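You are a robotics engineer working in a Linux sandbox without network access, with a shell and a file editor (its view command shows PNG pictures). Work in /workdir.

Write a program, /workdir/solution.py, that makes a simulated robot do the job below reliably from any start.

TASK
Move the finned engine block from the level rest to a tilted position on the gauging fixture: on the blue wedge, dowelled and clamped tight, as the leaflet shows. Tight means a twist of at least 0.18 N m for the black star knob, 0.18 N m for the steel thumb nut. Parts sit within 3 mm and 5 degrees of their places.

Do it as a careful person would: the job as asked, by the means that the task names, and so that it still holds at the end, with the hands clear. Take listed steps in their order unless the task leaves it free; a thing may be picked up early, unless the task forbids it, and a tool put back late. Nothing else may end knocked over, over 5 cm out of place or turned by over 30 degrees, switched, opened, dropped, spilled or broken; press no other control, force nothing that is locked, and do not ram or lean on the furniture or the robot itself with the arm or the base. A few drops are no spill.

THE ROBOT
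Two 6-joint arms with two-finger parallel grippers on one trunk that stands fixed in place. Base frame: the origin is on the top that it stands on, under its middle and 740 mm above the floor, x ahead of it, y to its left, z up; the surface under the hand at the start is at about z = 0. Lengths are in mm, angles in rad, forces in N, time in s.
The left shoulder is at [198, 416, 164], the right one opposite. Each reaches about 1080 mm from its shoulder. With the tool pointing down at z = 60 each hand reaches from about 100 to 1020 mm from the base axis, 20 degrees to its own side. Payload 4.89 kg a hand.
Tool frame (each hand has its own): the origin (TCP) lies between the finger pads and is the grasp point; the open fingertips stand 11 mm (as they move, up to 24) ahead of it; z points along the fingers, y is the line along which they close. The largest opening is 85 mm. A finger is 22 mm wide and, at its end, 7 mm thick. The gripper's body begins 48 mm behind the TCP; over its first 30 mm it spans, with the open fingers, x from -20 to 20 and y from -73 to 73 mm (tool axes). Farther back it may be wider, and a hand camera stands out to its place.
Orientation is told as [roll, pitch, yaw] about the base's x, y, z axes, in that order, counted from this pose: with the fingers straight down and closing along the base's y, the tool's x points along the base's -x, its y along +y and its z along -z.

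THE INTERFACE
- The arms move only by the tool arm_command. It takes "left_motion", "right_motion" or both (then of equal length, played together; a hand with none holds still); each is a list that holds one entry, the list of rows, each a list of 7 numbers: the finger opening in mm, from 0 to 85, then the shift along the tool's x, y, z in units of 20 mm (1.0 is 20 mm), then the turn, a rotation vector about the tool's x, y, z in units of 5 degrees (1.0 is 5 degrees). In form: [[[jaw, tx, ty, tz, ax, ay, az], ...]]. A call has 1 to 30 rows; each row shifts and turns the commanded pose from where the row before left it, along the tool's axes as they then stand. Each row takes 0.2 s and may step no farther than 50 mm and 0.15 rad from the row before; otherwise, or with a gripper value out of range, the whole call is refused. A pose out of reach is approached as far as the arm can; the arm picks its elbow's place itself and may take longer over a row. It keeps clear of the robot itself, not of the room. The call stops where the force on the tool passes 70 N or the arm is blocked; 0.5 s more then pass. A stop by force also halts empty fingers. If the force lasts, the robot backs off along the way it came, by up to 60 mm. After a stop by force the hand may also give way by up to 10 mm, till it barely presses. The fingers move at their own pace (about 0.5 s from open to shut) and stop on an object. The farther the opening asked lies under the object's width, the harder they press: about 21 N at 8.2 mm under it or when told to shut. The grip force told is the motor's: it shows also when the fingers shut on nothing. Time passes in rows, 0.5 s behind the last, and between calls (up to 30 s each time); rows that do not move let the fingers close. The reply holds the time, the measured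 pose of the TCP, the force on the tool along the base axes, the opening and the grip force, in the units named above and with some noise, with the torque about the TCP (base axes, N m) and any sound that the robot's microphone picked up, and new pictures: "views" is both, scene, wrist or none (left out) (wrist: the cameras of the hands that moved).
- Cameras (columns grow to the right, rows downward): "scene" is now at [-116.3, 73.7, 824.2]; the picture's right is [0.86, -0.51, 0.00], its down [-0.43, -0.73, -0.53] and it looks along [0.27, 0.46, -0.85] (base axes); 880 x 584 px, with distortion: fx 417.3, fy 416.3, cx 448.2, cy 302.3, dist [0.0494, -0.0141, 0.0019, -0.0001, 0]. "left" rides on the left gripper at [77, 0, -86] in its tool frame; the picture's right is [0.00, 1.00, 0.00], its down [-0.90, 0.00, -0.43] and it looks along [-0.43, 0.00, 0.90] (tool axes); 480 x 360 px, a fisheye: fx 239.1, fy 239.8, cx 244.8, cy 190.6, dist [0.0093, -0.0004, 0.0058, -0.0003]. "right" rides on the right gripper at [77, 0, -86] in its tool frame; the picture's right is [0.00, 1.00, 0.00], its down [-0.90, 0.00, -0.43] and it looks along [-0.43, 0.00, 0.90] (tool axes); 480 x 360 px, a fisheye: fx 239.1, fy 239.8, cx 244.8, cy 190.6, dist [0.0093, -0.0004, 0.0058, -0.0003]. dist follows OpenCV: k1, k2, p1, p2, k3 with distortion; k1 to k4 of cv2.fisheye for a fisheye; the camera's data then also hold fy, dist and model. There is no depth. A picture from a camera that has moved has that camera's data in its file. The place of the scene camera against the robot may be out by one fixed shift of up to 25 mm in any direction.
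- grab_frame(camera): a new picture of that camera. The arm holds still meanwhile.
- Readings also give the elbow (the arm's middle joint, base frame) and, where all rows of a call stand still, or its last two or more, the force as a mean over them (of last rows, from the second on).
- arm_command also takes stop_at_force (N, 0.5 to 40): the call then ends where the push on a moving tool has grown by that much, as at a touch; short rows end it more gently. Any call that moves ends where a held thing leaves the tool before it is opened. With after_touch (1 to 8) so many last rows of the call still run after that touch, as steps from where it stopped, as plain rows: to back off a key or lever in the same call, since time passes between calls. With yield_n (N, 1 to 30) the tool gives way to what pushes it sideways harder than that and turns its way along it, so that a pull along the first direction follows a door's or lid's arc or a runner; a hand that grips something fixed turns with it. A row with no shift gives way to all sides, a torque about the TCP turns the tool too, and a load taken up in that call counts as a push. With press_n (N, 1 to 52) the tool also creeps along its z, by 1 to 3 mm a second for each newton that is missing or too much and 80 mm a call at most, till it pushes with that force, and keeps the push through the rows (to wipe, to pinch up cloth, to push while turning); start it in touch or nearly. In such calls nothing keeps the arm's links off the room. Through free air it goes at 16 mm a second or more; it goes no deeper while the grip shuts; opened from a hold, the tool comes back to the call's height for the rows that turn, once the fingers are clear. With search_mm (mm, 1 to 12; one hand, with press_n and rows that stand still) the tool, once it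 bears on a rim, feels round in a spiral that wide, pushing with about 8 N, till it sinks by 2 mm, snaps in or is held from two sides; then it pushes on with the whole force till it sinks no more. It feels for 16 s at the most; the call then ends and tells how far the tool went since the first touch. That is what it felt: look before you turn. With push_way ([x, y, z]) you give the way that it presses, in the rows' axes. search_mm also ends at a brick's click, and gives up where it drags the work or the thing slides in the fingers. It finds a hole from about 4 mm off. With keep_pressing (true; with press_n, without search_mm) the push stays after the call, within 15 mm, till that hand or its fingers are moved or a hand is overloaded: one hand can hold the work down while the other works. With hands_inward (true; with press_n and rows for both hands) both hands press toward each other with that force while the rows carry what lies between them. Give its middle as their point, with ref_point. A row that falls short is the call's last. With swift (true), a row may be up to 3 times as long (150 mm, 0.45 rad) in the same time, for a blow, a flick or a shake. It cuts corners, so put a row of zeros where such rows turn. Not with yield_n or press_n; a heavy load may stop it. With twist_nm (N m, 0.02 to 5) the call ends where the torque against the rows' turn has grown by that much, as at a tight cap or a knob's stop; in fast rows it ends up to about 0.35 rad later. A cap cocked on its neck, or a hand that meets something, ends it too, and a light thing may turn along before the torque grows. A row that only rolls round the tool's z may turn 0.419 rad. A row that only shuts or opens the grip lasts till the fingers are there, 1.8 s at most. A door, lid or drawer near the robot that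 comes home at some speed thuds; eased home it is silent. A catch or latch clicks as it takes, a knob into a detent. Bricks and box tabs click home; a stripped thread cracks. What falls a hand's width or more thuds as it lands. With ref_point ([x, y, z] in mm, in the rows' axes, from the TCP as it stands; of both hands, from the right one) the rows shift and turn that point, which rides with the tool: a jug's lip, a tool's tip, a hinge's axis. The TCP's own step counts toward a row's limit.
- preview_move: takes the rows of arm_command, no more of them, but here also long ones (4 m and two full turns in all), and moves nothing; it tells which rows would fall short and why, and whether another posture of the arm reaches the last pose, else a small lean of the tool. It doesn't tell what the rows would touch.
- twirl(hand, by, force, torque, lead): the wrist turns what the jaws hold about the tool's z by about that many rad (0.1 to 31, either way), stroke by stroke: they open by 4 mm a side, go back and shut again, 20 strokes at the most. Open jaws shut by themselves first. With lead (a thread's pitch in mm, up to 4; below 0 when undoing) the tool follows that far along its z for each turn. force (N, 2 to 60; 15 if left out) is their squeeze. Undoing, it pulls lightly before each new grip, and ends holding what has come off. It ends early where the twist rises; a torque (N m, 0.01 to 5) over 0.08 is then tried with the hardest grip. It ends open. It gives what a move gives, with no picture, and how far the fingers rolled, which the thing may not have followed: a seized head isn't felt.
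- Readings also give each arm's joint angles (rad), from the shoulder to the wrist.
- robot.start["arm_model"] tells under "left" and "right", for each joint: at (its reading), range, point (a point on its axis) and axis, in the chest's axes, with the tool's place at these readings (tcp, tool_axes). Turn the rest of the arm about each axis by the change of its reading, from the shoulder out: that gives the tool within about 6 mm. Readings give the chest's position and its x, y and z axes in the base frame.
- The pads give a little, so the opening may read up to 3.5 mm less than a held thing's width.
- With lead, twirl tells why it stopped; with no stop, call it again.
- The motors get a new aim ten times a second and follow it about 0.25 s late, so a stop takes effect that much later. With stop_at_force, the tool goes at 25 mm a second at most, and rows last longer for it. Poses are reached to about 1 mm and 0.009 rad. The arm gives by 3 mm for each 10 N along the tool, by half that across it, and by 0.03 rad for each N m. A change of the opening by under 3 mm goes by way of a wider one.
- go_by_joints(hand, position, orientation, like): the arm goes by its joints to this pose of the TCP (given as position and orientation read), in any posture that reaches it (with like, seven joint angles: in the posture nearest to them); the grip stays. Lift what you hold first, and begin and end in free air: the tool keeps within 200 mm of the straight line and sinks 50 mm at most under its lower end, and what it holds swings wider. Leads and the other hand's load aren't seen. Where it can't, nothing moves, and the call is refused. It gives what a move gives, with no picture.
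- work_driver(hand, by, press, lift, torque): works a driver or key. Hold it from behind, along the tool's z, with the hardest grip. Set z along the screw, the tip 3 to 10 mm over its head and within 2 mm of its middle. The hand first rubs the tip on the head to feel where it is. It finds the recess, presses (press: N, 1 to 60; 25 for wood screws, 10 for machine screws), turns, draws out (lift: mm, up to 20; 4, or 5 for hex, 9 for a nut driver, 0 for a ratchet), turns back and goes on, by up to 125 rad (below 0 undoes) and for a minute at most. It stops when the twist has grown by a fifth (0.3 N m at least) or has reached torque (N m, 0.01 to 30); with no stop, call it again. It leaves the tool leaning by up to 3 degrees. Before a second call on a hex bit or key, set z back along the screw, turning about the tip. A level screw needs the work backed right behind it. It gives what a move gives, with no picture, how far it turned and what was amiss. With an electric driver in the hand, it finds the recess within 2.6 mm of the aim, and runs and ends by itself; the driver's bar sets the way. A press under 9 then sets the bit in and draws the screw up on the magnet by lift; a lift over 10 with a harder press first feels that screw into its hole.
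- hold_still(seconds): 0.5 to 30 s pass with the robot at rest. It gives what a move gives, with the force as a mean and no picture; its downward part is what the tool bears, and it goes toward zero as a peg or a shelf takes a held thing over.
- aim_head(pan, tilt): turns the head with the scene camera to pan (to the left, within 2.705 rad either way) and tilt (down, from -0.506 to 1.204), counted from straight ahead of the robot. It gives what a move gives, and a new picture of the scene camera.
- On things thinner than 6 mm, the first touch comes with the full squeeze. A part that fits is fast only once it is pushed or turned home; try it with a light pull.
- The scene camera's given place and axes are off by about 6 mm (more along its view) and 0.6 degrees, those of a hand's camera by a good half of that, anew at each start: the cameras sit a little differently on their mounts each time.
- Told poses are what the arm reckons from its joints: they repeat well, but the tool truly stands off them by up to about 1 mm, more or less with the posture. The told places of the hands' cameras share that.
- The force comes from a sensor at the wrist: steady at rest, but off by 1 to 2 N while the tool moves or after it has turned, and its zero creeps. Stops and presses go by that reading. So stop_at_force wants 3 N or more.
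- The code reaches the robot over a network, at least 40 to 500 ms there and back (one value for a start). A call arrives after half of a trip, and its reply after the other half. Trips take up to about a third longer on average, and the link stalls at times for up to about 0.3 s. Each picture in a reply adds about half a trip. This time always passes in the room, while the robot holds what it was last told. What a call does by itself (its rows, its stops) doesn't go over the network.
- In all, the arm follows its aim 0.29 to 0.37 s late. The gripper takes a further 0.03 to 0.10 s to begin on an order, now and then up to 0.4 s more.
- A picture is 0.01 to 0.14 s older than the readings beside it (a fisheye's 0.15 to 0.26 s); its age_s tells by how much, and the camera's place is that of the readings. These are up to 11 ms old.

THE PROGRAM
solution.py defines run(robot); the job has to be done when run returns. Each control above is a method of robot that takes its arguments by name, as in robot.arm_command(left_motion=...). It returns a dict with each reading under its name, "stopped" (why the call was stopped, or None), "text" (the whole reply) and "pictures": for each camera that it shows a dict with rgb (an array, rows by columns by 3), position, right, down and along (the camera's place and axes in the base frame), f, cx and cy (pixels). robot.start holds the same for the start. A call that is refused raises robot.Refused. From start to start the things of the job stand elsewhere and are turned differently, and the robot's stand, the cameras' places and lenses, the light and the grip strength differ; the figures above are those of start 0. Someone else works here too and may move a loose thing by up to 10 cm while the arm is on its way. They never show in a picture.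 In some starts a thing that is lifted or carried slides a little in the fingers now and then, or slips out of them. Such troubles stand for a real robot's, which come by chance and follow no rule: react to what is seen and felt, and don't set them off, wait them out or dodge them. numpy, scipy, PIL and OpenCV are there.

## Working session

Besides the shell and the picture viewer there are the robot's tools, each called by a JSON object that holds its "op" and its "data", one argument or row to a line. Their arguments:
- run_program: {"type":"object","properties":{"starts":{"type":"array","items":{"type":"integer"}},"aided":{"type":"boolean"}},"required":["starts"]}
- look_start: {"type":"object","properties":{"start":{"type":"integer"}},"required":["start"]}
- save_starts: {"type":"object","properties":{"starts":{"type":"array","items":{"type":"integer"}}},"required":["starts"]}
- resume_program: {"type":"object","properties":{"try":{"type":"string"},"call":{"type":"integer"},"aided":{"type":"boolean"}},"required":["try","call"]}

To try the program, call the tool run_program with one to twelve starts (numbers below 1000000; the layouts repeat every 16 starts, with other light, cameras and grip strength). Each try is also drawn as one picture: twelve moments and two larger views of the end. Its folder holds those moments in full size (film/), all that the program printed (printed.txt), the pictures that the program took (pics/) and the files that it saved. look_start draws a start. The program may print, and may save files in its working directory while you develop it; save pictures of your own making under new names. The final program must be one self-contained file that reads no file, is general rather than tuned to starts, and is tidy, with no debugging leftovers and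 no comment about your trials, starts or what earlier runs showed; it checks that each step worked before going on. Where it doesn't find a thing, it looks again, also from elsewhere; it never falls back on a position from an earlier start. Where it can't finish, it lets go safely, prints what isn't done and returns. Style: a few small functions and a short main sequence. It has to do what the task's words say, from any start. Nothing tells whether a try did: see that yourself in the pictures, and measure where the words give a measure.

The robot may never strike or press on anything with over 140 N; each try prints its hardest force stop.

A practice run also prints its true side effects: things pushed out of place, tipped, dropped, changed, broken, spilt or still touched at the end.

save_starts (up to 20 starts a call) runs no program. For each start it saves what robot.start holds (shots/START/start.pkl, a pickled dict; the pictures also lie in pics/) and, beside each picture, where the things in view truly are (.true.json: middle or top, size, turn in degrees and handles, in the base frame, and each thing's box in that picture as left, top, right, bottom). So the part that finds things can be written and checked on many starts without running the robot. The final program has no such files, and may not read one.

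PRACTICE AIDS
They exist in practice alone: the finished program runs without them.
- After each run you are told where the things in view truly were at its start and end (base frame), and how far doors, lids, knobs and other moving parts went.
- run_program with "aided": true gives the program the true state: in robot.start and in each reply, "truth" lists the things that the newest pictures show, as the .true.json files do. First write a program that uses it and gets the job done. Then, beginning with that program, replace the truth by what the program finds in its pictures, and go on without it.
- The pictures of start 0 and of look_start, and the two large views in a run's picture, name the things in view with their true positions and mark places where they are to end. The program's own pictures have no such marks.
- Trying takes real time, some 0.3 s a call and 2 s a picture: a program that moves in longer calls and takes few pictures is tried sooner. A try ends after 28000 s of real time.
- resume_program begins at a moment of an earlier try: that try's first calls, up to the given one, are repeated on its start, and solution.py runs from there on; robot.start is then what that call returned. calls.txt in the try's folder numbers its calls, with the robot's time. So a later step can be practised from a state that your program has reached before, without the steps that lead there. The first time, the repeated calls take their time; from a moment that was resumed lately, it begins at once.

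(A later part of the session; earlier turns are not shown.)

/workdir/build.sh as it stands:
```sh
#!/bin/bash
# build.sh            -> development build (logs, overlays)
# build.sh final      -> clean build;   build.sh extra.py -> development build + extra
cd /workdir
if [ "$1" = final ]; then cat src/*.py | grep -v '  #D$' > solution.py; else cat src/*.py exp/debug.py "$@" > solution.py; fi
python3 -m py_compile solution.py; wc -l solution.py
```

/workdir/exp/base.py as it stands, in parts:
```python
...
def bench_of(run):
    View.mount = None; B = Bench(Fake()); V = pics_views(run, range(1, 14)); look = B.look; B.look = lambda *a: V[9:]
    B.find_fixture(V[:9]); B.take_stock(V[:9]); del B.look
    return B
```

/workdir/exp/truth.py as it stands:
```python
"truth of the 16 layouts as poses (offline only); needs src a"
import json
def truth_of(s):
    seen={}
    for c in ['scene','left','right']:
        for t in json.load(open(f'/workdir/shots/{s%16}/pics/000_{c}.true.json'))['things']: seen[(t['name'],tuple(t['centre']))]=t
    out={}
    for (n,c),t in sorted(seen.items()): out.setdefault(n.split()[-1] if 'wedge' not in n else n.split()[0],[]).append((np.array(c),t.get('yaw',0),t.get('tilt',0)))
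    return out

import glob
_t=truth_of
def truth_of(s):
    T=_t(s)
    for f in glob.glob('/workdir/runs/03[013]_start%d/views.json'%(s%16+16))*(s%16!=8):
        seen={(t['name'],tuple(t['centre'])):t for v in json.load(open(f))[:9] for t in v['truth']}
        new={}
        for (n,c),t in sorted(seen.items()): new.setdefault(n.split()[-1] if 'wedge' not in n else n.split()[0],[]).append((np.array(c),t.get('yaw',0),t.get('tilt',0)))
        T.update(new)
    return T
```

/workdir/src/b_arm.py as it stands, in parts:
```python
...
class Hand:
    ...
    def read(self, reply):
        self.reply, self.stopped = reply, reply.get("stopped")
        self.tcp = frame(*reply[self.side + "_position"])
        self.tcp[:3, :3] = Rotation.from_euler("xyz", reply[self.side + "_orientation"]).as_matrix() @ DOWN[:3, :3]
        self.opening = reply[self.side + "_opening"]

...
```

```bash
cd /workdir; cat src/f_bench.py src/h_main.py
```

```text
# ---------------------------------------------------------------- what is known of the bench

LOOKOUTS = [(190, 930), (400, 950), (450, 720), (260, 740), (380, 500), (380, 300), (280, 120), (430, 0), (320, -200)]


class Bench:
    """The two hands, the job's parts in the leaflet's order, and what else stands about."""

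    def __init__(self, robot):
        self.left, self.right = Hand(robot, "left"), Hand(robot, "right")
        self.left.other, self.right.other = self.right, self.left
        self.fixture, self.leaflet = Part(FIXTURE, fitted=True), Part(LEAFLET, fitted=True)
        wedge = Part(WEDGE, self.fixture, frame(z=PLATE_TOP))
        self.job = [wedge, Part(NUT, self.fixture, frame(STUD_X, 0, PLATE_TOP + 8)),
                    *(Part(DOWEL, wedge, FACE @ frame(x, 0, -12)) for x in (-DOWEL_X, DOWEL_X)),
                    Part(BLOCK, wedge, FACE), Part(DISC, wedge, FACE @ frame(z=73)), Part(KNOB, wedge, FACE @ frame(z=88))]
        self.parts = [self.fixture, self.leaflet, Part(RED_WEDGE), Part(HOLDER), *self.job]
        self.heights, self.relief, self.tint = CEILING, Relief(CEILING), None
        self.surveys, self.doubted, self.tried, self.drop = 0, [], [], None

    def things(self, *without):
        """The (shape, pose) of all that stands about, the unknown things first."""
        standing = [part for part in self.parts if part.pose is not None and part.held is None and part not in without]
        return [(self.relief, EYE), *((part.kind.shape, part.pose) for part in standing)]

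    def seat(self, part):
        return part.pose if part.support is None else self.seat(part.support) @ part.seat

    def on_seat(self, part):
        """The poses that a part may have if it has got onto its seat."""
        return [self.seat(part) @ frame(z=z) for z in {0, part.kind.thread}]

    def in_reach(self, part, points):
        """Which points the arm can swing round to once the parts that go on before this one are on."""
        things = [(other.kind.shape, self.seat(other)) for other in self.job[:self.job.index(part)]]
        return self.left.housing_gap(np.array([frame(*point + 60 * UP) @ DOWN for point in points]), things) > 4

    def best_way(self, poses, scores, load=None):
        """The index of the best of the poses to which the left hand finds a way; None if there is none."""
        for best in np.argsort(-scores)[:12]:
            if np.isfinite(scores[best]) and self.left.route(poses[best], self.things(), load) is not None:
                return best

    def travel(self, hand, goal, load=None):
        """Go there in short legs, as the hand drifts over long ones."""
        path = hand.route(goal, self.things(), load)
        log("  travel", hand.side, None if path is None else len(path), numbers(goal @ DOWN))  #D
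        if path is None:
            raise Trouble(f"the {hand.side} hand finds no free way")
        for leg in np.split(path, range(len(path) - 5, 1, -12)[::-1]):
            if not hand.play([*leg, leg[-1]]) or norm((hand.tcp - leg[-1])[:3, 3]) > 10:
                log("  astray", numbers(inv(leg[-1]) @ hand.tcp), hand.joints(), said(hand))  #D
                raise Trouble(f"the {hand.side} hand was stopped on its way: {hand.stopped}")

    def park(self, hand):
        self.travel(hand, hand.mirrored(skeleton(PARKED[None])[0][0]))

    def view(self):
        hand = self.left
        return View(hand.snap(), hand.tcp, hand.opening, np.vstack([hand.balls(), self.right.balls()]))

    def views_from(self, choices):
        """One picture for each choice of (poses, costs), from the cheapest pose that has room."""
        hand, views = self.left, []
        for poses, costs in choices:
            room = np.minimum(*(hand.leeway(poses, opening, self.things()) for opening in (hand.opening, 85)))
            best = self.best_way(poses, np.where(room > 6, np.minimum(room, 15) - costs, -np.inf))
            if best is not None:
                self.travel(hand, poses[best])
                if hand.jaw < 85:
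                    hand.set_jaw(85)
                views.append(self.view())
        if not views:
            raise Trouble("the hand finds no place to look from")
        return views

    def look(self, point, distance, yaws):
        """Pictures of a point, one from about each yaw."""
        slants = [(0, EYE)] + [(degrees / 4, tilt) for degrees in (12, 24, 36, 48) for tilt in tilts(degrees)]
        ways = [(cost + abs(turn) / 10 + back / 10, frame(*point) @ tilt @ frame(z=distance + back, rz=turn))
                for cost, tilt in slants for turn in (0, -20, 20, -45, 45) for back in (0, 60)]
        costs, poses = map(np.array, zip(*ways))
        return self.views_from((poses @ frame(rz=yaw) @ DOWN, costs) for yaw in yaws)

    def sweep(self):
        """Pictures of the whole bench from above, from other places each time."""
        change = (0, 1, -1)[self.surveys % 3]
        self.surveys += 1
        lookouts = [frame(x + 20 * abs(change), y + 50 * change, 310, ry=25 if x < 330 else 10) @ frame(rz=25 * change) @ DOWN
                    for x, y in LOOKOUTS[::1 if self.left.tcp[1, 3] > 400 else -1]]
        shifts = np.array([frame(x) for x in (0, 60, 120, 180)])
        return self.views_from((shifts @ pose, shifts[:, 0, 3] / 10) for pose in lookouts)

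    def find_fixture(self, views):
        """Find the fixture, and by its known shape the camera's true place on the hand."""
        View.mount, self.tint = views[0].told_mount, commonest_tint(views)
        clues = [Clues(view, self.tint) for view in views]
        heights = carve(clues)
        pose, share = find_large(FIXTURE, find_oblong(heights > 0, heights == 0, 406, 126), views, clues, calibrate=True)
        if share > 0.45:
            self.relief = Relief(walled(carve(clues)))
            views = views + self.look(put(pose, np.array([[60, 0, PLATE_TOP]]))[0], 130, (-135, -45, 45, 135))
            pose, share = fit(FIXTURE.shape, pose, views, (5, 5, 0.5, 0.1, 0.1, 1), reaches=(12, 8, 6, 4, 3, 2, 1.5, 1.5), calibrate=True)
        log("fixture %.2f" % share, numbers(pose), "mount", numbers(inv(views[0].told_mount) @ View.mount), len(views))  #D
        if share < 0.5:
            raise Trouble("the fixture is not found")
        self.fixture.pose = pose

    def floors(self):
        """What loose parts may lie on, besides the bench."""
        return [part for part in (self.fixture, self.job[0]) if part.fitted]

    def clues(self, views, *without):
        """What the pictures show besides the things whose places are known."""
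        clues = [Clues(view, self.tint) for view in views]
        for clue in clues:
            for floor in self.floors():
                clue.see_through(floor.kind.shape, floor.pose)
            for thing in self.things(*self.floors(), *without)[1:]:
                clue.strike_out(*thing)
        return clues

    def ground(self):
        """The cells, raised where they lie on the fixture or on the foot of the wedge."""
        ground = CELLS.copy()
        for level, part in product((PLATE_TOP, PAD_TOP), self.floors()):
            points = put(inv(part.pose), CELLS.reshape(-1, 3) + (level - 2) * UP)
            ground[part.kind.shape.distance(points, 1).reshape(CEILING.shape) == 0, 2] = level
        return ground

    def unlikely(self, point):
        """How much less likely a missing part is to be there: far off, or where one was looked for in vain."""
        far = norm(point - self.fixture.pose[:3, 3]) - 550 if self.drop is None else norm((point - self.drop)[:2]) - 100
        return np.clip(far / 2000, 0, 0.2) + 0.12 * sum(norm(point - other) < 25 for other in self.doubted)

    def weigh(self, part, clues, guesses, leaning=()):
        """The share of the part's edges that the pictures show at best near the guesses, its pose then, and the guesses."""
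        near = [clue.view for clue in steepest(clues, guesses[0][:3, 3])] if guesses else []
        pose, share = part.kind.settle(guesses, leaning, near, self.things(part)) if near else (None, 0)
        return share, pose, guesses

    def seek(self, part, clues, allowed, may_lean):
        share, pose, guesses = self.weigh(part, clues, *find_part(part.kind, clues, self.ground(), allowed, self.unlikely, may_lean))
        return share and share - self.unlikely(centre(part.kind.shape, pose)), pose, guesses

    def map_the_rest(self):
        """Keep as things of unknown shape only what is not a known one."""
        self.heights = np.where(footprints(self.things()[1:], 32) & (self.heights < WALL), 0, self.heights)
        self.relief = Relief(cv2.morphologyEx(self.heights, cv2.MORPH_OPEN, np.ones((3, 3))))

    def take_stock(self, views):
        """Find the things that are not yet fitted: where they were, else anywhere, the plainest first."""
        show("stock", views, FIXTURE, self.fixture.pose, state=[(p.pose, p.guesses, p.fitted) for p in self.parts], tint=self.tint, drop=self.drop, doubted=self.doubted)  #D
        clues = [Clues(view, self.tint) for view in views]
        self.heights = heights = walled(carve(clues))
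        tall = (heights > 60) & (norm(CELLS - self.fixture.pose[:3, 3], axis=2) < 480) & (heights < WALL)
        pose, share = find_large(LEAFLET, find_oblong(tall, heights == 0, 200, 426), views, clues)
        self.leaflet.pose = pose if share > 0.5 else None
        loose = sorted((part for part in self.parts if not part.fitted), key=lambda part: PLAINEST.index(part.kind))
        earlier = [self.weigh(part, clues, part.guesses, [part.pose][:part.pose is not None]) for part in loose]
        for part, (share, pose, _) in zip(loose, earlier):
            part.pose = pose if share > 0.6 else None
        clues = self.clues(views)
        allowed = small_places(clues, self.ground()) & (heights < WALL)
        for part, before in zip(loose, earlier):
            if part.pose is None:
                share, part.pose, part.guesses = max(before, self.seek(part, clues, allowed, part.kind.core > 20), key=lambda one: one[0])
                log("  found", part.kind.name, "%.2f (%.2f)" % (share, before[0]), len(part.guesses), None if part.pose is None else told(part.kind, part.pose))  #D
                if share < 0.2:
                    part.pose = None
                for clue in clues if share > 0.3 else ():
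                    clue.strike_out(part.kind.shape, part.pose)
        self.map_the_rest()

    def survey(self):
        views = self.sweep()
        if self.fixture.pose is None:
            self.find_fixture(views)
        self.take_stock(views)

    def inspect(self, part):
        """Measure a part from two sides, where it was last seen or else at its seat; if it isn't plain there, search round."""
        kind = part.kind
        if part.pose is None:
            part.pose, part.guesses = self.seat(part), self.on_seat(part)
        for _ in range(3):
            point = centre(kind.shape, part.pose)
            views = self.look(point, 130 if kind.core > 20 else 80, (-50, 50))
            pose, share = kind.settle(part.guesses, [part.pose], views, self.things(part))
            show("inspect", views, kind, pose, guesses=part.guesses, last=part.pose, things=self.things(part), state=[(p.pose, p.guesses, p.fitted) for p in self.parts], tint=self.tint, drop=self.drop, doubted=self.doubted)  #D
            if share < 0.6:
                log("  unsure %.2f" % share, told(kind, pose))  #D
                other = self.seek(part, self.clues(views, part), norm(CELLS - point * [1, 1, 0], axis=2) < 140, True)
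                if other[0] > share + 0.05:
                    share, pose, part.guesses = other
            log("inspect", kind.name, "%.2f" % share, told(kind, pose), "seat", numbers(inv(self.seat(part)) @ pose), now(self.left))  #D
            if share < 0.35:
                break
            part.pose = pose
            if norm(centre(kind.shape, pose) - point) < 25:
                return self.map_the_rest()
        self.doubted.append(point)
        part.guesses = self.on_seat(part)
        raise Trouble(f"the {kind.name} is not where it was expected")


# ---------------------------------------------------------------- the job

def height_over_seat(bench, part):
    """How high the part stands over its seat; infinite if it is not square over it."""
    for seat in seat_for(bench, part).poses:
        offset = numbers(inv(seat) @ part.pose)
        if norm(offset[:2]) < 3 and norm(offset[3:5]) < 6 and abs(offset[5]) < 8:
            return abs(offset[2])
    return np.inf


def is_beside_wedge(bench, part):
    """Whether the part lies on or beside the wedge's place."""
    points = put(inv(bench.seat(bench.job[0])) @ part.pose, part.kind.shape.edges[:, :3])
    return WEDGE.shape.distance(points, 99).min() < 45


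def in_the_way(bench, loose):
    """A part that has to be set aside first, if any.

    That is one at the wedge's place before its turn, or one that the arm could not swing round to in its turn,
    or else what already keeps the arm from it.
    """
    for part in (part for part in loose if part.pose is not None):
        if is_beside_wedge(bench, part):
            if part is not loose[0]:
                return part
        elif not bench.in_reach(part, [part.pose[:3, 3]])[0]:
            stack = [other for other in bench.job if other.kind in (BLOCK, DISC) and other.pose is not None]
            return next((other for other in stack[::-1] if is_beside_wedge(bench, other)), part)


def install(bench, part):
    """Look at a part, and do what it still needs: carry it toward its seat, or screw it down there."""
    bench.inspect(part)
    height, thread = height_over_seat(bench, part), part.kind.thread
    if height < 3 and (part.tight or not thread):
        part.fitted = True
        log("FITTED", part.kind.name, now(bench.left))  #D
    elif thread and height < thread + 3:
        part.tight = tighten(bench, part)
    else:
        move(bench, part, [seat_for(bench, part), *rests_for(bench, part)])


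def get_ready(bench):
    """Fold the arms up, and look over the bench till all the parts are found."""
    for hand in (bench.right, bench.left):
        hand.fold()
    for _ in range(3):
        try:
            bench.survey()
            if all(part.pose is not None for part in bench.job):
                return
        except Trouble as trouble:
            print(f"Looking again, as {trouble}.")
    if bench.fixture.pose is None:
        raise Trouble("the fixture is not found")


def work(bench):
    """Fit the parts in the leaflet's order; after any trouble, let go and look over the bench anew."""
    troubles = 0
    for _ in range(70):
        loose = [part for part in bench.job if not part.fitted]
        if not loose:
            return
        try:
            if troubles:
                let_go(bench)
                bench.survey()
            if part := in_the_way(bench, loose):
                bench.inspect(part)
                move(bench, part, rests_for(bench, part))
            else:
                install(bench, loose[0])
            troubles = 0
        except Trouble as trouble:
            log("TROUBLE", trouble, now(bench.left))  #D
            troubles += 1
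            if troubles > 7:
                raise
            print(f"Looking again, as {trouble}.")
    raise Trouble("the parts would not go into their places")


def run(robot):
    bench = Bench(robot)
    watch(robot, bench)  #D
    try:
        get_ready(bench)
        work(bench)
        bench.park(bench.left)
        print("The block is set up on the blue wedge, dowelled and clamped tight.")
    except Trouble as trouble:
        print(f"Stopped, as {trouble}. Not done:", ", ".join(part.kind.name for part in bench.job if not part.fitted) or "parking")
        with suppress(Trouble):
            let_go(bench)
            bench.park(bench.left)
```

```bash
cd /workdir; cat src/g_skills.py; cat exp/debug.py; cat exp/base.py exp/dry.py
```

```text
# ---------------------------------------------------------------- taking and leaving parts

SPREAD, BACK_OFF, HOVER = 16, 50, 15


@dataclass
class Place:
    """Poses in which a part may be left, and how far it is slid into them against `up`."""
    poses: np.ndarray
    up: np.ndarray
    sink: float
    is_seat: bool = False

    def allows(self, grips):
        """Only a part that is held from above can be measured well enough for its seat."""
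        return (grips[..., 2, 2] < -0.78) | (not self.is_seat)


def seat_for(bench, part):
    seat = bench.seat(part)
    return Place(seat @ np.array(ROUND if part.kind.thread else part.kind.turns), seat[:3, 2], part.kind.sink, True)


def rests_for(bench, part):
    """Roomy places on the bare bench: for the part standing upright, then for its other ways to rest."""
    kind, things, lattice = part.kind, bench.things(part), np.s_[70::10, ::10]
    points = CELLS[lattice].reshape(-1, 3)
    gaps = np.min([shape.distance(put(inv(pose), points + 8 * UP), 100) for shape, pose in things], 0)
    merits = np.minimum(gaps, FROM_FEET[lattice].ravel() - 50) - 0.1 * norm(points - bench.fixture.pose[:3, 3], axis=1)
    merits -= 1000 * ~bench.in_reach(part, points + (-25, 25, 0))
    righting = np.array([turn @ grip for turn in HALF_TURN for cost, grip in kind.grips[kind.width] if cost < 12])
    places = []
    for rest in kind.rests:
        poses = np.array([frame(*point) @ yaw @ rest for point in points[np.argsort(-merits)[:3]] for yaw in ROUND[::2]])
        poses = poses[room_gap(carried(poses, kind.shape.balls(EYE)), things) > 20]
        if abs(rest[2, 2]) < 0.9:
            poses = poses[np.isfinite(roominess(bench.left, kind.width, poses[:, None] @ righting, things, 50 * UP)).any(1)]
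            poses = np.concatenate([poses @ turn for turn in HALF_TURN])
        places.append(Place(poses, UP, 20))
    return places


def roominess(hand, width, tools, things, lift):
    """How good each of an array of tool poses is to take or leave a part in; -inf where there is no room."""
    poses, wide = tools.reshape(-1, 4, 4), width + SPREAD
    scores = -0.3 * abs(np.nan_to_num(joints_for(poses)[:, 5]))
    for moved, opening in ((poses, width), (poses, wide), (poses @ frame(z=-BACK_OFF), wide), (shifted(poses, lift), width)):
        left = np.isfinite(scores)
        room = hand.leeway(moved[left], opening, things)
        scores[left] += np.where(room > 1, np.minimum(room, 12) / 4, -np.inf)
    return scores.reshape(tools.shape[:-2])


def way_out(bench, part):
    """How a part is lifted clear: along its seat's axis if it is on that, else straight up."""
    seat = bench.seat(part)
    offset = (inv(seat) @ part.pose)[:3]
    on_axis = norm(offset[:2, 3]) < 8 and abs(offset[2, 2]) > 0.95
    return seat[:3, 2] * max(part.kind.sink + HOVER - offset[2, 3], 20) if on_axis else 50 * UP


def choose_grip(bench, part, places):
    """A grip by which the part can be taken, and left at the first place that allows it; with its width and the part's turn."""
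    hand, kind, things = bench.left, part.kind, bench.things(part)
    turned, choices = part.pose @ np.array(kind.turns), []
    for width, listed in kind.grips.items():
        costs, grips = map(np.array, zip(*listed))
        tools = turned[:, None] @ grips
        taking = roominess(hand, width, tools, things, way_out(bench, part)) - costs
        for tool in bench.tried:
            taking -= 5 * (norm((tools - tool) * [30, 30, 30, 1], axis=(2, 3)) < 10)
        choices.append((width, grips, tools, taking))
    for place, (width, grips, tools, taking) in product(places, choices):
        usable, leaving = np.isfinite(taking).any(0) & place.allows(grips), np.full(len(grips), -np.inf)
        scores = roominess(hand, width, place.poses[:, None] @ grips[usable], things, place.up * (place.sink + HOVER))
        leaving[usable] = scores.max(0, initial=-np.inf)
        best = bench.best_way(tools.reshape(-1, 4, 4) @ frame(z=-BACK_OFF), (taking + leaving).ravel())
        if best is not None:
            turn, grip = divmod(best, len(grips))
            log("grip", kind.name, "seat" if place.is_seat else "rest%.0f" % angle(place.poses[0][:3, 2], UP), "w%.0f take %.1f leave %.1f lean %.0f" % (width, taking[turn, grip], leaving[grip], angle(grips[grip][:3, 2], -UP)), usable.sum())  #D
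            return grips[grip], width, turned[turn]
    raise Trouble(f"there is no room to take the {kind.name}")


def take(bench, part, grip, width, pose):
    """Look once more from just before the part, close the fingers on it and lift it."""
    hand, kind, lift = bench.left, part.kind, way_out(bench, part)
    hand.set_jaw(width + SPREAD)
    bench.travel(hand, pose @ grip @ frame(z=-BACK_OFF))
    view = bench.view()
    before = pose  #D
    pose, share = fit(kind.looks(pose), pose, [view], (1.5, 1.5, 0.2, 0.1, 0.1, 1), bench.things(part))
    log("take", kind.name, "%.2f" % share, numbers(inv(before) @ pose), now(hand))  #D
    show("take", [view], kind, pose, before=before, things=bench.things(part))  #D
    tool = pose @ grip
    bench.tried.append(tool)
    if share < 0.3:
        raise Trouble(f"the {kind.name} has been moved")
    if not (hand.slide(tool, stop_at_force=10) and hand.slide(tool)):
        raise Trouble(f"the hand met something on its way to the {kind.name}")
    hand.set_jaw(0)
    log("  shut", numbers(inv(tool) @ hand.tcp), now(hand))  #D
    if abs(hand.opening - width) > 5:
        hand.set_jaw(width + SPREAD)
        raise Trouble(f"the fingers missed the {kind.name}")
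    part.held = inv(grip @ frame(*numbers(inv(tool) @ hand.tcp) * [1, 0, 1, 0, 1, 0]))
    part.guesses, part.fitted, bench.tried = bench.on_seat(part), False, []
    if not hand.slide(shifted(hand.tcp, lift), 8):
        raise Trouble(f"the {kind.name} did not come along: {hand.stopped}")


def check_hold(bench, part, view, doubt):
    """Measure how the part lies in the fingers, where it may have sunk or swung; tells whether it was seen there."""
    hand, kind, things = bench.left, part.kind, bench.things()
    if not hand.holds():
        raise Trouble(f"the {kind.name} has slipped out of the fingers")
    x, _, z = -UP @ hand.tcp[:3, :3]
    pads = hand.tcp @ frame(z=fingertip(hand.opening) - 11, ry=np.degrees(np.arctan2(x, z)))
    last, views = hand.tcp @ part.held, [view.without(things[1:])]
    results = [fit(kind.looks(last), last, views, (0.4, 0.3, 0.3, 0.3, 0.3, 2), things, pads, (3, 2, 1.5))]
    for sunk, swung in ((0, 0), (5, 0), (10, 0), (0, 12), (0, -12), (5, 12), (5, -12)):
        guess = pads @ frame(z=sunk, ry=swung) @ inv(pads) @ last
        pose, share = fit(kind.looks(last), guess, views, (0.6, 0.3, 3, 1, 5, 4), things, pads)
        results.append((pose, share - doubt - 0.03 * bool(sunk or swung)))
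    pose, share = max(results, key=lambda one: one[1])
    log("  hold", np.array([one[1] for one in results]), numbers(inv(pads) @ pose @ inv(hand.tcp @ part.held) @ pads), now(hand))  #D
    show("hold", [view], kind, pose, held=part.held, things=bench.things())  #D
    if share > 0.3:
        part.held = inv(hand.tcp) @ pose
    return share > 0.3


def choose_goal(bench, part, places):
    """The first place that the part can be left at as it is held, and a roomy pose there that needs little turning."""
    hand = bench.left
    for place in filter(lambda place: place.allows(part.held), places):
        tools, lift = place.poses @ inv(part.held), place.up * (place.sink + HOVER)
        scores = roominess(hand, hand.opening, tools, bench.things(), lift)
        scores += [3 * is_near(hand.tcp, hover) for hover in shifted(tools, lift)]
        best = bench.best_way(shifted(tools, lift), scores, part.kind.shape.balls(part.held))
        if best is not None:
            return place, place.poses[best]
    raise Trouble(f"there is no room to leave the {part.kind.name}")


def is_near(pose, other):
    step = numbers(inv(pose) @ other)
    return norm(step[:3]) < 10 and norm(step[3:]) < 5


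def lower(hand, part, place, goal):
    """Slide the held part down into its place, feeling for the hole if need be; tells whether it got there."""
    tool, thread = goal @ inv(part.held), part.kind.thread * place.is_seat

    def height():
        return (hand.tcp - tool)[:3, 3] @ place.up - thread

    def miss():  #D
        return np.r_[((hand.tcp @ part.held - goal)[:3, 3]) @ place.poses[0][:3, :3], numbers(inv(goal) @ hand.tcp @ part.held)[3:]]  #D
    for _ in range(2):
        hand.slide(shifted(tool, place.up * (place.sink + 4)), stop_at_force=8)
    log("  over", miss(), now(hand))  #D
    hand.slide(shifted(tool, place.up * (thread - (4 if place.is_seat else 15))), 4, stop_at_force=5)
    log("  touch %.1f" % height(), miss(), now(hand))  #D
    if place.is_seat and hand.holds():
        hand.press(place.up, 6)
        log("  press %.1f" % height(), miss(), now(hand))  #D
        if height() > 1.5:
            hand.press(place.up, 10, search_mm=4)
            log("  search %.1f" % height(), miss(), now(hand), said(hand))  #D
    return hand.holds() and (-5 < height() < 2.5 or not place.is_seat)


def leave(bench, part, places):
    """Carry the held part to the first of the places that will take it, and let go of it there."""
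    hand, kind, misses = bench.left, part.kind, 0
    for _ in range(12):
        view = bench.view()
        sure = check_hold(bench, part, view, kind.doubt() / (1 + misses)) and misses < 2
        place, goal = choose_goal(bench, part, [place for place in places if sure or not place.is_seat])
        hover = shifted(goal @ inv(part.held), place.up * (place.sink + HOVER))
        if not is_near(hand.tcp, hover):
            bench.travel(hand, hover, kind.shape.balls(part.held))
            continue
        if place.is_seat:
            support = bench.seat(part.support)
            others = [*bench.things(part.support), (kind.shape, hand.tcp @ part.held)]
            seen, share = fit(part.support.kind.shape, support, [view], (0.9, 0.9, 0.3, 0.03, 0.03, 0.2), others, frame(*goal[:3, 3]), (3, 2, 1.5))
            log("  local %.2f" % share, numbers(inv(place.poses[0]) @ seen @ inv(support) @ place.poses[0]))  #D
            s2, share = fit(FIXTURE.shape, bench.fixture.pose, [view], (0.9, 0.9, 0.3, 0.03, 0.03, 0.2), [*bench.things(bench.fixture), others[-1]], frame(*goal[:3, 3]), (3, 2, 1.5))  #D
            log("  fixtu %.2f" % share, numbers(inv(place.poses[0]) @ s2 @ inv(bench.fixture.pose) @ place.poses[0]))  #D
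            show("local", [view], part.support.kind, seen, things=others)  #D
            goal = seen @ inv(support) @ goal
        if lower(hand, part, place, goal):
            part.pose, part.held, bench.drop = hand.tcp @ part.held, None, None
            part.guesses = [goal @ frame(z=kind.thread * place.is_seat)]
            hand.set_jaw(hand.opening + SPREAD - 4)
            hand.slide(hand.tcp @ frame(z=-BACK_OFF))
            return
        misses += 1
        hand.slide(hover, 8)
    raise Trouble(f"the {kind.name} could not be put down")


def move(bench, part, places):
    take(bench, part, *choose_grip(bench, part, places))
    leave(bench, part, places)


def let_go(bench):
    """Set down what is held, open the fingers and draw back."""
    for part in bench.job:
        if part.held is not None and bench.left.holds():
            try:
                return leave(bench, part, rests_for(bench, part))
            except Trouble:
                if bench.left.holds():
                    bench.left.slide(shifted(bench.left.tcp, -bench.left.tcp[2, 3] * UP), 10, stop_at_force=5)
        if part.held is not None:
            part.held, bench.drop = None, bench.left.tcp[:3, 3]
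    for hand in (bench.left, bench.right):
        if hand.jaw == 0:
            hand.set_jaw(hand.opening + SPREAD - 4)
        backs = np.array([hand.tcp @ frame(z=-BACK_OFF), shifted(hand.tcp, BACK_OFF * UP)])
        room = hand.leeway(backs, hand.opening, bench.things())
        if hand.tcp[2, 3] < 250 and room.max() > 0:
            hand.slide(backs[np.argmax(room > 0)], stop_at_force=15)


# ---------------------------------------------------------------- tightening

FINGER_ROOM = 11


class Turner:
    """A hand set along a stud, with the run of yaws over which it has room to turn the part on it clockwise."""

    def __init__(self, hand, kind, seat, things):
        self.hand, self.wide, self.base = hand, kind.width + FINGER_ROOM, seat @ frame(z=kind.finger_height + fingertip(kind.width))
        self.drag, choices, turns = 0, [], np.arange(0, 720, 5)
        for self.offset in (0, 6):
            self.first = 0
            poses = np.array([self.at(turn) for turn in turns])
            free = np.min([hand.leeway(poses, opening, things) for opening in (kind.width, self.wide)], 0) > 1
            entry = np.min([hand.leeway(poses @ frame(z=-back), self.wide, things) for back in (15, 30, BACK_OFF)], 0)
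            for start in range(72):
                count = int(np.cumprod(free[start:start + 35]).sum())
                if count and entry[start:start + count].max() > 1:
                    way_in = entry[start:start + count].argmax()
                    roll = abs(joints_for(hand.mirrored(poses[start + count // 2]))[5])
                    choices.append((5 * count - self.offset - roll, self.offset, turns[start], 5 * (count - 1), 5 * way_in))
        _, self.offset, self.first, self.span, self.entry = max(choices, default=(0, 0, 0, 0, 0))

    def at(self, turn, down=0):
        return self.base @ frame(z=-down, rz=-self.first - turn) @ DOWN @ frame(self.offset)

    def open_and_roll(self, turn):
        self.hand.set_jaw(self.wide)
        start = (numbers(inv(self.at(0)) @ self.hand.tcp)[5] + 90) % 360 - 90
        self.hand.play([self.at(step) for step in np.linspace(start, turn, int(abs(turn - start) / 8) + 2)])
        self.hand.slide(self.at(turn))

    def centre(self):
        """Shutting on the part draws the hand toward its middle. The wrist feels some twist, `drag`, from rolling alone."""
        idle = []
        for turn in (self.span, min(self.span, 90), 0):
            self.open_and_roll(turn)
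            idle.append(self.hand.twist(self.base))
            self.hand.set_jaw(0)
            aim = self.at(turn)
            log("  centre %.2f idle %.2f" % ((inv(aim) @ self.hand.tcp)[1, 3], idle[-1]), now(self.hand))  #D
            if not self.hand.holds():
                raise Trouble("the fingers shut on nothing at the stud")
            self.base = shifted(self.base, aim[:3, 1] * (inv(aim) @ self.hand.tcp)[1, 3])
        self.drag = max(idle) - idle[-1]
        self.open_and_roll(0)

    def stroke(self):
        """Shut, turn, open and roll back in one call; tells whether the part turned freely."""
        turns = np.linspace(0, self.span, int(self.span / 23) + 2)
        forth = [self.at(turn, turn / 200) for turn in (*turns, self.span)]
        back = [self.at(turn) for turn in turns[::-1]]
        jaws = [self.wide] + [0] * len(forth) + [self.wide] * len(back)
        start = shifted(self.at(0), (self.hand.tcp - self.at(0))[:3, 3])
        free = self.hand.play([self.at(0), *forth, *back], jaws, start, twist_nm=0.16 + self.drag, swift=True)
        log("  stroke %.2f" % self.hand.twist(self.base), numbers(inv(self.at(0)) @ self.hand.tcp), now(self.hand))  #D
        return free

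    def proof(self):
        """Turn on in small steps, till the twist is ample or the fingers have slipped past a corner; the most twist met."""
        self.open_and_roll(0)
        idle, most = self.hand.twist(self.base), -np.inf
        self.hand.set_jaw(0)
        twists = []  #D
        for turn in range(0, 36, 3):
            self.hand.play([self.at(turn + 3)], start=self.at(turn))
            most = max(most, self.hand.twist(self.base))
            twists.append(self.hand.twist(self.base))  #D
            if most > idle + 0.35:
                break
        self.hand.set_jaw(self.wide)
        log("  proof %.2f %.2f" % (idle, self.hand.twist(self.base)), np.array(twists), now(self.hand))  #D
        idle = max(idle, self.hand.twist(self.base))
        self.open_and_roll(0)
        return most - idle


def tighten(bench, part):
    """Screw the part down and prove its twist; tells whether it is tight."""
    kind, seat = part.kind, bench.seat(part)
    turner = Turner(bench.left, kind, seat, bench.things(part))
    if turner.span < 100:
        bench.park(bench.left)
        turner = max(turner, Turner(bench.right, kind, seat, bench.things(part)), key=lambda one: one.span)
    hand, tight = turner.hand, False
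    log("tighten", kind.name, hand.side, turner.offset, turner.first, turner.span, turner.entry)  #D
    if turner.span < 40:
        raise Trouble(f"there is no room to turn the {kind.name}")
    hand.set_jaw(turner.wide)
    bench.travel(hand, turner.at(turner.entry, -BACK_OFF))
    if not hand.slide(turner.at(turner.entry), stop_at_force=10):
        raise Trouble(f"the hand met something on its way to the {kind.name}")
    turner.centre()
    for _ in range(int(12 * 360 / turner.span)):
        if not turner.stroke():
            twist = turner.proof()
            tight = twist > 0.28 or (twist > 0.21 and turner.proof() > 0.21)
            if tight:
                break
    turner.open_and_roll(turner.entry)
    hand.slide(turner.at(turner.entry, -BACK_OFF))
    part.guesses = bench.on_seat(part)
    if hand is bench.right:
        bench.park(hand)
    return tight




import time
T0 = time.time()
np.set_printoptions(suppress=True, precision=2, linewidth=220)
LOG = open('log.txt', 'w')
CALLS = [0]
SHOWN = []
RECORD = open('record.pkl', 'wb')
def log(*a): print(*a, file=LOG, flush=True)
def told(kind, pose): return np.r_[centre(kind.shape, pose), np.degrees(np.arctan2(pose[1, 0], pose[0, 0])), angle(pose[:3, 2], UP)].round(1)
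def now(h):
    r = h.reply; s = h.side
    return 'c%d t%.0f r%.0f F%s jaw %.1f %s %s' % (CALLS[0], r['t'], time.time() - T0, np.array(r[s + '_ft_force']).round(1), h.opening, (h.stopped or '')[:90], r.get('sound') or '')
def said(h): return ' '.join(l for l in h.reply['text'].splitlines() if not l.startswith(('left_', 'right_', 'chest', 'head', 't:')))[:300]
def show(tag, views, kind, pose, things=(), **more):
    import pickle
    names = {id(k.shape): k.name for k in PLAINEST + [FIXTURE, LEAFLET]}
    pickle.dump(dict(tag=tag, kind=kind.name, pose=pose, call=CALLS[0], first=len(SHOWN) + 1, mount=View.mount, views=[(v.picture['position'], v.tcp, v.opening) for v in views],
                     things=[(names[id(s)], p) for s, p in things if id(s) in names], **more), RECORD); RECORD.flush()
    for v in views:
        im = cv2.resize(v.picture['rgb'], None, fx=2, fy=2, interpolation=cv2.INTER_CUBIC)
        for q in v.outline(kind.shape, pose, things)[1]: cv2.circle(im, tuple((2 * q + .5).round().astype(int)), 0, (255, 0, 255), -1)
        SHOWN.append(1)
        cv2.imwrite('v%03d_%s_%s.jpg' % (len(SHOWN), tag, kind.name.split()[-1]), im[:, :, ::-1], [cv2.IMWRITE_JPEG_QUALITY, 88])
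def watch(robot, bench):
    class Counted:
        def __getattr__(self, name):
            f = getattr(robot, name)
            if name in ('start', 'Refused'): return f
            def g(**k):
                r = f(**k); CALLS[0] += 1
                if r.get('sound'): log('    SOUND', r['sound'], 'c%d' % CALLS[0])
                return r
            return g
    bench.left.robot = bench.right.robot = Counted()
"offline: loads src + debug stubs; view_of(file, opening)"
import glob, json, pickle, sys
for _f in sorted(glob.glob('/workdir/src/*.py')): exec(compile(open(_f).read(), _f, 'exec'))
np.set_printoptions(suppress=True, precision=2, linewidth=220)
def log(*a): print(*a)
def now(h): return ''
def said(h): return ''
def show(*a): pass
def keep(*a): pass
def told(kind, pose): return np.r_[centre(kind.shape, pose), np.degrees(np.arctan2(pose[1, 0], pose[0, 0])), angle(pose[:3, 2], UP)].round(1)
CAM = frame(77, 0, -86); CAM[:3, :3] = Rotation.from_matrix(np.transpose([[0, 1, 0], [-.9, 0, -.43], [-.43, 0, .9]])).as_matrix()
def view_of(f, opening=85):
    p = json.load(open(f.replace('.png', '.json'))); p['rgb'] = cv2.imread(f)[:, :, ::-1].copy()
    t = frame(*p['position']); t[:3, :3] = Rotation.from_matrix(np.transpose([p[k] for k in ("right", "down", "along")])).as_matrix()
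    return View(p, t @ inv(CAM), opening, np.zeros((0, 4)))
def overlay(v, shape, pose, size=120, zoom=3.2, others=(), gamma=.6):
    c = v.project(centre(shape, pose)[None])[0].round().astype(int); h = size // 2
    raw = cv2.copyMakeBorder(v.picture['rgb'], 400, 400, 400, 400, 0)[c[1] + 400 - h:c[1] + 400 + h, c[0] + 400 - h:c[0] + 400 + h]
    im = cv2.resize((255 * (raw / 255.) ** gamma).astype(np.uint8), None, fx=zoom, fy=zoom, interpolation=cv2.INTER_CUBIC)
    for q in v.outline(shape, pose, others)[1]: cv2.circle(im, tuple(((q - c + h + .5) * zoom - .5).round().astype(int)), 1, (255, 0, 255), -1)
    return im[:, :, ::-1]
def montage(ims, n=4):
    ims = list(ims)
    while len(ims) % n: ims.append(0 * ims[0])
    cv2.imwrite('/workdir/pics/m.png', np.vstack([np.hstack(ims[i:i + n]) for i in range(0, len(ims), n)]))
KINDS = {k.name: k for k in PLAINEST + [FIXTURE, LEAFLET]}
_PICS = {}
def records(run):
    out = []
    with open('/workdir/runs/%s/record.pkl' % run, 'rb') as f:
        while True:
            try: out.append(pickle.load(f)); out[-1]['run'] = run
            except EOFError: return out
def load(r):
    "views, kind, things of a record; sets the mount"
    run = r['run']
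    if run not in _PICS:
        F = sorted(glob.glob('/workdir/runs/%s/pics/*_left.json' % run), key=lambda f: int(f.split('/')[-1].split('_')[0])); _PICS[run] = F, np.array([json.load(open(f))['position'] for f in F])
    F, P = _PICS[run]; View.mount = r['mount'] if norm(r['mount'][:3, 3]) > 50 else CAM @ r['mount']; views = []
    for pos, tcp, opening in r['views']:
        d = norm(P - pos, axis=1); f = F[r.get('pic') or int(d.argmin())]
        p = json.load(open(f)); p['rgb'] = cv2.imread(f.replace('.json', '.png'))[:, :, ::-1].copy()
        v = View(p, tcp, opening, np.zeros((0, 4))); v.file = f; views.append(v)
    return views, KINDS[r['kind']], [(KINDS[n].shape, p) for n, p in r['things']]
def label(im, text):
    im = np.ascontiguousarray(im); cv2.putText(im, text, (4, 16), 0, .5, (0, 255, 255), 1, cv2.LINE_AA); return im
class Fake:
    "a robot that only holds readings"
    def __init__(self, left=PARKED, right=PARKED):
        self.start = {}
        for s, j in (('left', left), ('right', right)): self.start.update(readings(s, j))
def readings(s, j, opening=85.):
    t = skeleton(np.array(j)[None])[0][0]; t = t if s == 'left' else MIRROR @ t @ MIRROR
    return {s + '_position': t[:3, 3], s + '_orientation': Rotation.from_matrix(t[:3, :3] @ DOWN[:3, :3]).as_euler('xyz'), s + '_opening': opening, s + '_joint angles': np.insert(j, 2, 0)}
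def place(hand, tcp, opening=85.):
    hand.read({**hand.reply, **readings(hand.side, joints_for(hand.mirrored(tcp)), opening)})
def pics_views(run, ids):
    "views from a run's left pictures, by their order"
    F = sorted(glob.glob('/workdir/runs/%s/pics/*_left.json' % run), key=lambda f: int(f.split('/')[-1].split('_')[0])); out = []; B = Bench(Fake())
    for i in ids:
        p = json.load(open(F[i])); p['rgb'] = cv2.imread(F[i].replace('.json', '.png'))[:, :, ::-1].copy()
        t = frame(*p['position']); t[:3, :3] = Rotation.from_matrix(np.transpose([p[k] for k in ("right", "down", "along")])).as_matrix()
        place(B.left, t @ inv(CAM)); out.append(View(p, t @ inv(CAM), 85, np.vstack([B.left.balls(), B.right.balls()])))
    return out
def bench_of(run):
    View.mount = None; B = Bench(Fake()); V = pics_views(run, range(1, 14)); look = B.look; B.look = lambda *a: V[9:]
    B.find_fixture(V[:9]); B.take_stock(V[:9]); del B.look
    return B
"kinematic dry run of the whole job (no vision, no physics): python3 exp/dry.py layout..."
exec(open('/workdir/exp/base.py').read()); exec(open('/workdir/exp/truth.py').read())
import time
OUT=[]
def log(*a): OUT.append(' '.join(map(str,a)))
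def show(*a,**k): pass
class Sim(Fake):
    Refused=ZeroDivisionError
    def __init__(s): super().__init__(); s.now=dict(s.start); s.t=0; s.calls=0
    def arm_command(s,**k):
        side='left' if 'left_motion' in k else 'right'; h=getattr(B,side); T=h.tcp; s.calls+=1
        for r in k[side+'_motion'][0]:
            assert k.get('swift') or (norm(r[1:4])*20<50 and (norm(r[4:])*5<8.59 or norm(r[4:6])<1e-6)),r
            T=T@frame(*np.array(r[1:4])*20,*np.array(r[4:])*5); s.t+=.2
        s.t+=.7; j=joints_for(h.mirrored(T)); assert np.isfinite(j).all()
        s.now={**s.now,**readings(side,j,r[0] or WIDTH[0]),'stopped':None,side+'_moment':np.zeros(3),side+'_ft_force':np.zeros(3)}; return s.now
WIDTH=[0]
class NoView:
    def without(s,t): return s
Bench.view=lambda s:NoView()
def fit(shape,pose,*a,**k): return pose,.9
def settle(s,g,l,v,o): return g[0],.9
Bench.map_the_rest=lambda s:None
_take=take
def take(b,p,g,w,pose): WIDTH[0]=w; _take(b,p,g,w,pose)
Kind.settle=settle
def lower(hand,part,place,goal):
    hand.slide(shifted(goal@inv(part.held),place.up*part.kind.thread*place.is_seat)); o.append('%s%s'%(part.kind.name.split()[-1],'' if place.is_seat else '>R(%d,%d%s)'%(*goal[:2,3],'' if abs(goal[2,2])>.9 else ' lying'))+' '+'/'.join([l for l in OUT if l.startswith('grip')][-1].split()[-6:-1:2])); return True
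Turner.stroke=lambda s:False
def proof(s): o.append('[%s o%d f%d s%d]'%(s.hand.side[0],s.offset,s.first,s.span)); return .4
Turner.proof=proof
def survey(s): s.sweep()
Bench.survey=survey
def scene(s):
    T=truth_of(s);B=Bench(Sim());c=T['blue'][0][0];f=frame(c[0]+25,c[1]+373,rz=-90);B.fixture.pose=f
    lf=T.get('leaflet',[(np.array([560,500,0]),-90,0)])[0];B.leaflet.pose=frame(*lf[0][:2],rz=lf[1]+90)
    B.parts[2].pose=f@frame(276,80);B.parts[3].pose=frame(*T['holder'][0][0][:2],rz=T['holder'][0][1]);B.job[0].pose=f@frame(276,-25)
    for p,t in zip(B.job[1:],(T['nut'][0],*T['dowel'],T['block'][0],T['disc'][0],T['knob'][0])):
        rest=p.kind.rests[int(t[2]>80)];p.pose=frame(*t[0][:2],(t[0][2]-39 if p.kind is BLOCK and t[2]<80 else 0),rz=t[1])@rest
    for p in B.job: p.guesses=[p.pose]
    B.relief=Relief(np.where(CELLS[...,0]>f[0,3]+400,WALL,0.));return B
_look=Bench.look
def look(s,*a):
    v=_look(s,*a)
    if len(v)<2: o.append('(1view)')
    return v
Bench.look=look
if sys.argv[1:]:
  for s in map(int,sys.argv[1:]):
    B=scene(s);t0=time.time();o=[];OUT.clear()
    try: B.sweep(); work(B); B.park(B.left)
    except Trouble as e: o.append('!!!'+str(e))
    print(s,'%.0fs robot %.0fs'%(time.time()-t0,B.left.robot.t),' '.join(o),flush=True)
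```

```bash
cd /workdir; ./build.sh; timeout 550 python3 exp/dry.py 0 1 2 3 4 5 6 7 8 9 10 11 12 13 14 15 2>&1 | tail -40
```

```text
1635 solution.py
0 14s robot 425s disc>R(480,760) 12.0/12.0/0 wedge 10.6/11.9/28 nut 11.7/9.0/10 [r o6 f105 s150] dowel 11.7/10.7/10 dowel 11.7/10.4/10 block 11.5/11.7/10 disc 12.0/8.5/0 knob 11.9/11.6/0 [l o0 f160 s170]
1 17s robot 468s knob>R(560,240) 11.9/12.0/0 wedge 10.6/11.9/28 nut 10.1/9.0/10 [r o6 f105 s150] dowel 11.7/10.7/10 dowel 11.7/10.4/10 block>R(200,880) 5.4/12.0/40 block 11.7/11.4/10 disc 12.0/8.5/0 knob 12.0/11.6/0 [l o0 f160 s170]
2 15s robot 437s disc>R(480,880) 12.0/12.0/0 wedge 10.6/11.9/28 nut 11.7/9.0/10 [r o6 f105 s150] dowel 11.7/10.7/10 dowel 11.7/10.4/10 block 11.5/11.7/10 disc 12.0/8.5/0 knob 11.9/11.6/0 [l o0 f160 s170]
3 14s robot 438s knob>R(440,760) 12.0/12.0/0 wedge 10.6/11.9/28 nut 11.7/9.0/10 [r o6 f105 s150] dowel 11.7/10.7/10 dowel 11.7/10.4/10 block 11.4/11.7/10 disc 12.0/8.5/0 knob 12.0/11.6/0 [l o0 f160 s170]
4 17s robot 496s block>R(480,880) 11.6/12.0/10 disc>R(280,1000) 12.0/12.0/0 knob>R(400,1040) 11.6/11.9/10 wedge 10.6/11.9/28 nut 11.7/9.0/10 [r o6 f105 s150] dowel 11.7/10.7/10 dowel 10.6/10.7/20 block 11.7/11.4/10 disc 12.0/8.5/0 knob 11.9/11.6/0 [l o0 f160 s170]
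5 15s robot 466s block>R(440,800) 10.8/12.0/20 disc>R(280,1000) 11.7/12.0/10 wedge 10.6/11.9/28 nut 11.7/9.0/10 [r o6 f105 s150] dowel 11.7/10.7/10 dowel 11.7/10.4/10 block 11.7/11.7/10 disc 12.0/8.5/0 knob 11.9/11.6/0 [l o0 f160 s170]
6 18s robot 534s dowel>R(440,920) 12.0/12.0/0 disc>R(520,200) 12.0/11.9/0 knob>R(400,480) 11.9/12.0/0 wedge 10.6/11.9/28 nut 10.6/9.2/20 [r o6 f105 s80] dowel 10.7/11.0/20 dowel 10.8/10.7/20 block>R(320,920) 0.5/11.9/60 block 11.5/11.3/10 disc 11.5/8.7/10 knob 11.7/11.8/10 [r o0 f115 s170]
7 16s robot 469s block>R(200,880) 11.9/12.0/0 knob>R(520,880) 11.9/12.0/0 wedge 10.6/11.9/28 nut 11.7/9.0/10 [r o6 f105 s150] dowel 11.7/10.7/10 dowel 11.6/10.4/10 block 11.7/11.4/10 disc 12.0/8.5/0 knob 12.0/11.6/0 [l o0 f160 s170]
8 19s robot 476s block>R(200,920) 11.4/12.0/10 knob>R(520,280) 11.9/12.0/0 wedge 10.6/11.9/28 nut 11.7/9.0/10 [r o6 f105 s150] dowel 11.7/10.7/10 dowel 10.2/10.7/20 block 11.7/11.7/10 disc 12.0/8.5/0 knob 12.0/11.6/0 [l o0 f160 s170]
9 18s robot 460s block>R(520,840) 12.0/12.0/0 disc>R(280,1000) 12.0/12.0/0 wedge 10.6/11.9/28 nut 11.7/9.0/10 [r o6 f105 s150] dowel 11.7/10.7/10 dowel 11.7/10.4/10 block 11.7/11.4/10 disc 12.0/8.5/0 knob 11.9/11.6/0 [l o0 f160 s170]
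10 17s robot 467s knob>R(480,840) 11.9/12.0/0 wedge 10.6/11.9/28 nut 11.7/9.0/10 [r o6 f105 s150] dowel 10.7/10.9/20 dowel>R(200,200) 1.3/12.0/50 dowel 11.7/10.4/10 block 11.6/11.7/10 disc 12.0/8.5/0 knob 12.0/11.6/0 [l o0 f160 s170]
11 18s robot 472s block>R(480,880) 11.9/12.0/0 disc>R(400,1040) 11.6/11.9/10 wedge 10.6/11.9/28 nut 11.7/9.0/10 [r o6 f105 s150] dowel 11.7/10.7/10 dowel 11.7/10.4/10 block 11.7/11.4/10 disc 12.0/8.5/0 knob 11.9/11.6/0 [l o0 f160 s170]
12 16s robot 443s wedge 10.6/11.9/28 nut 10.7/9.2/20 [r o6 f105 s150] dowel 11.7/10.7/10 dowel 11.7/10.4/10 block>R(200,880) 0.6/12.0/60 block 11.7/11.4/10 disc 12.0/8.5/0 knob 11.8/11.6/0 [l o0 f160 s170]
13 17s robot 438s block>R(480,920) 11.9/12.0/0 wedge 10.6/11.9/28 nut 11.7/9.0/10 [r o6 f105 s150] dowel 11.7/10.7/10 dowel 11.7/10.4/10 block 11.7/11.4/10 disc 12.0/8.5/0 knob 12.0/11.6/0 [l o0 f160 s170]
14 16s robot 432s block>R(440,800) 11.5/12.0/10 wedge 10.6/11.9/28 nut 11.7/9.0/10 [r o6 f105 s150] dowel 11.7/10.7/10 dowel 11.7/10.4/10 block 11.7/11.4/10 disc 12.0/8.5/0 knob 11.9/11.6/0 [l o0 f160 s170]
15 14s robot 392s wedge 10.5/11.8/28 nut 12.0/9.1/0 [l o6 f150 s105] dowel 12.0/10.4/0 dowel 11.7/10.7/10 block 11.6/11.3/10 disc 10.6/8.8/20 knob 12.0/11.6/0 [l o0 f235 s170]
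```

```bash
cd /workdir; ls runs | tail -30; cat > /tmp/t1.py <<'E'
exec(open('/workdir/exp/base.py').read())
import time
for run in sys.argv[1:]:
    t=time.time(); print(run); B=bench_of(run); print('%.0fs'%(time.time()-t))
E
timeout 500 python3 /tmp/t1.py 038_start10 038_start3 036_start10 038_start6 2>&1 | tail -60
```

```text
029_start17
030_start16
030_start17
031_start18
031_start19
031_start20
031_start22
031_start24
031_start26
031_start27
031_start28
031_start31
033_start21
033_start88
034_start88
035_start2
036_start0
036_start1
036_start10
036_start18
036_start3
036_start4
037_start0
038_start0
038_start1
038_start10
038_start3
038_start4
038_start6
039_start6
038_start10
fixture 0.79 [285.   558.91   0.21  -0.07  -0.02 -90.  ] mount [ 2.71  0.96  6.64 -0.13 -0.17  0.21] 13
Traceback (most recent call last):
  File "/tmp/t1.py", line 4, in <module>
    t=time.time(); print(run); B=bench_of(run); print('%.0fs'%(time.time()-t))
                                 ~~~~~~~~^^^^^
  File "<string>", line 67, in bench_of
  File "/workdir/src/f_bench.py", line 153, in take_stock
    show("stock", views, FIXTURE, self.fixture.pose, state=[(p.pose, p.guesses, p.fitted) for p in self.parts], tint=self.tint, drop=self.drop, doubted=self.doubted)  #D
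    ~~~~^^^^^^^^^^^^^^^^^^^^^^^^^^^^^^^^^^^^^^^^^^^^^^^^^^^^^^^^^^^^^^^^^^^^^^^^^^^^^^^^^^^^^^^^^^^^^^^^^^^^^^^^^^^^^^^^^^^^^^^^^^^^^^^^^^^^^^^^^^^^^^^^^^^^^^^^^^^^^
TypeError: show() got an unexpected keyword argument 'state'
```

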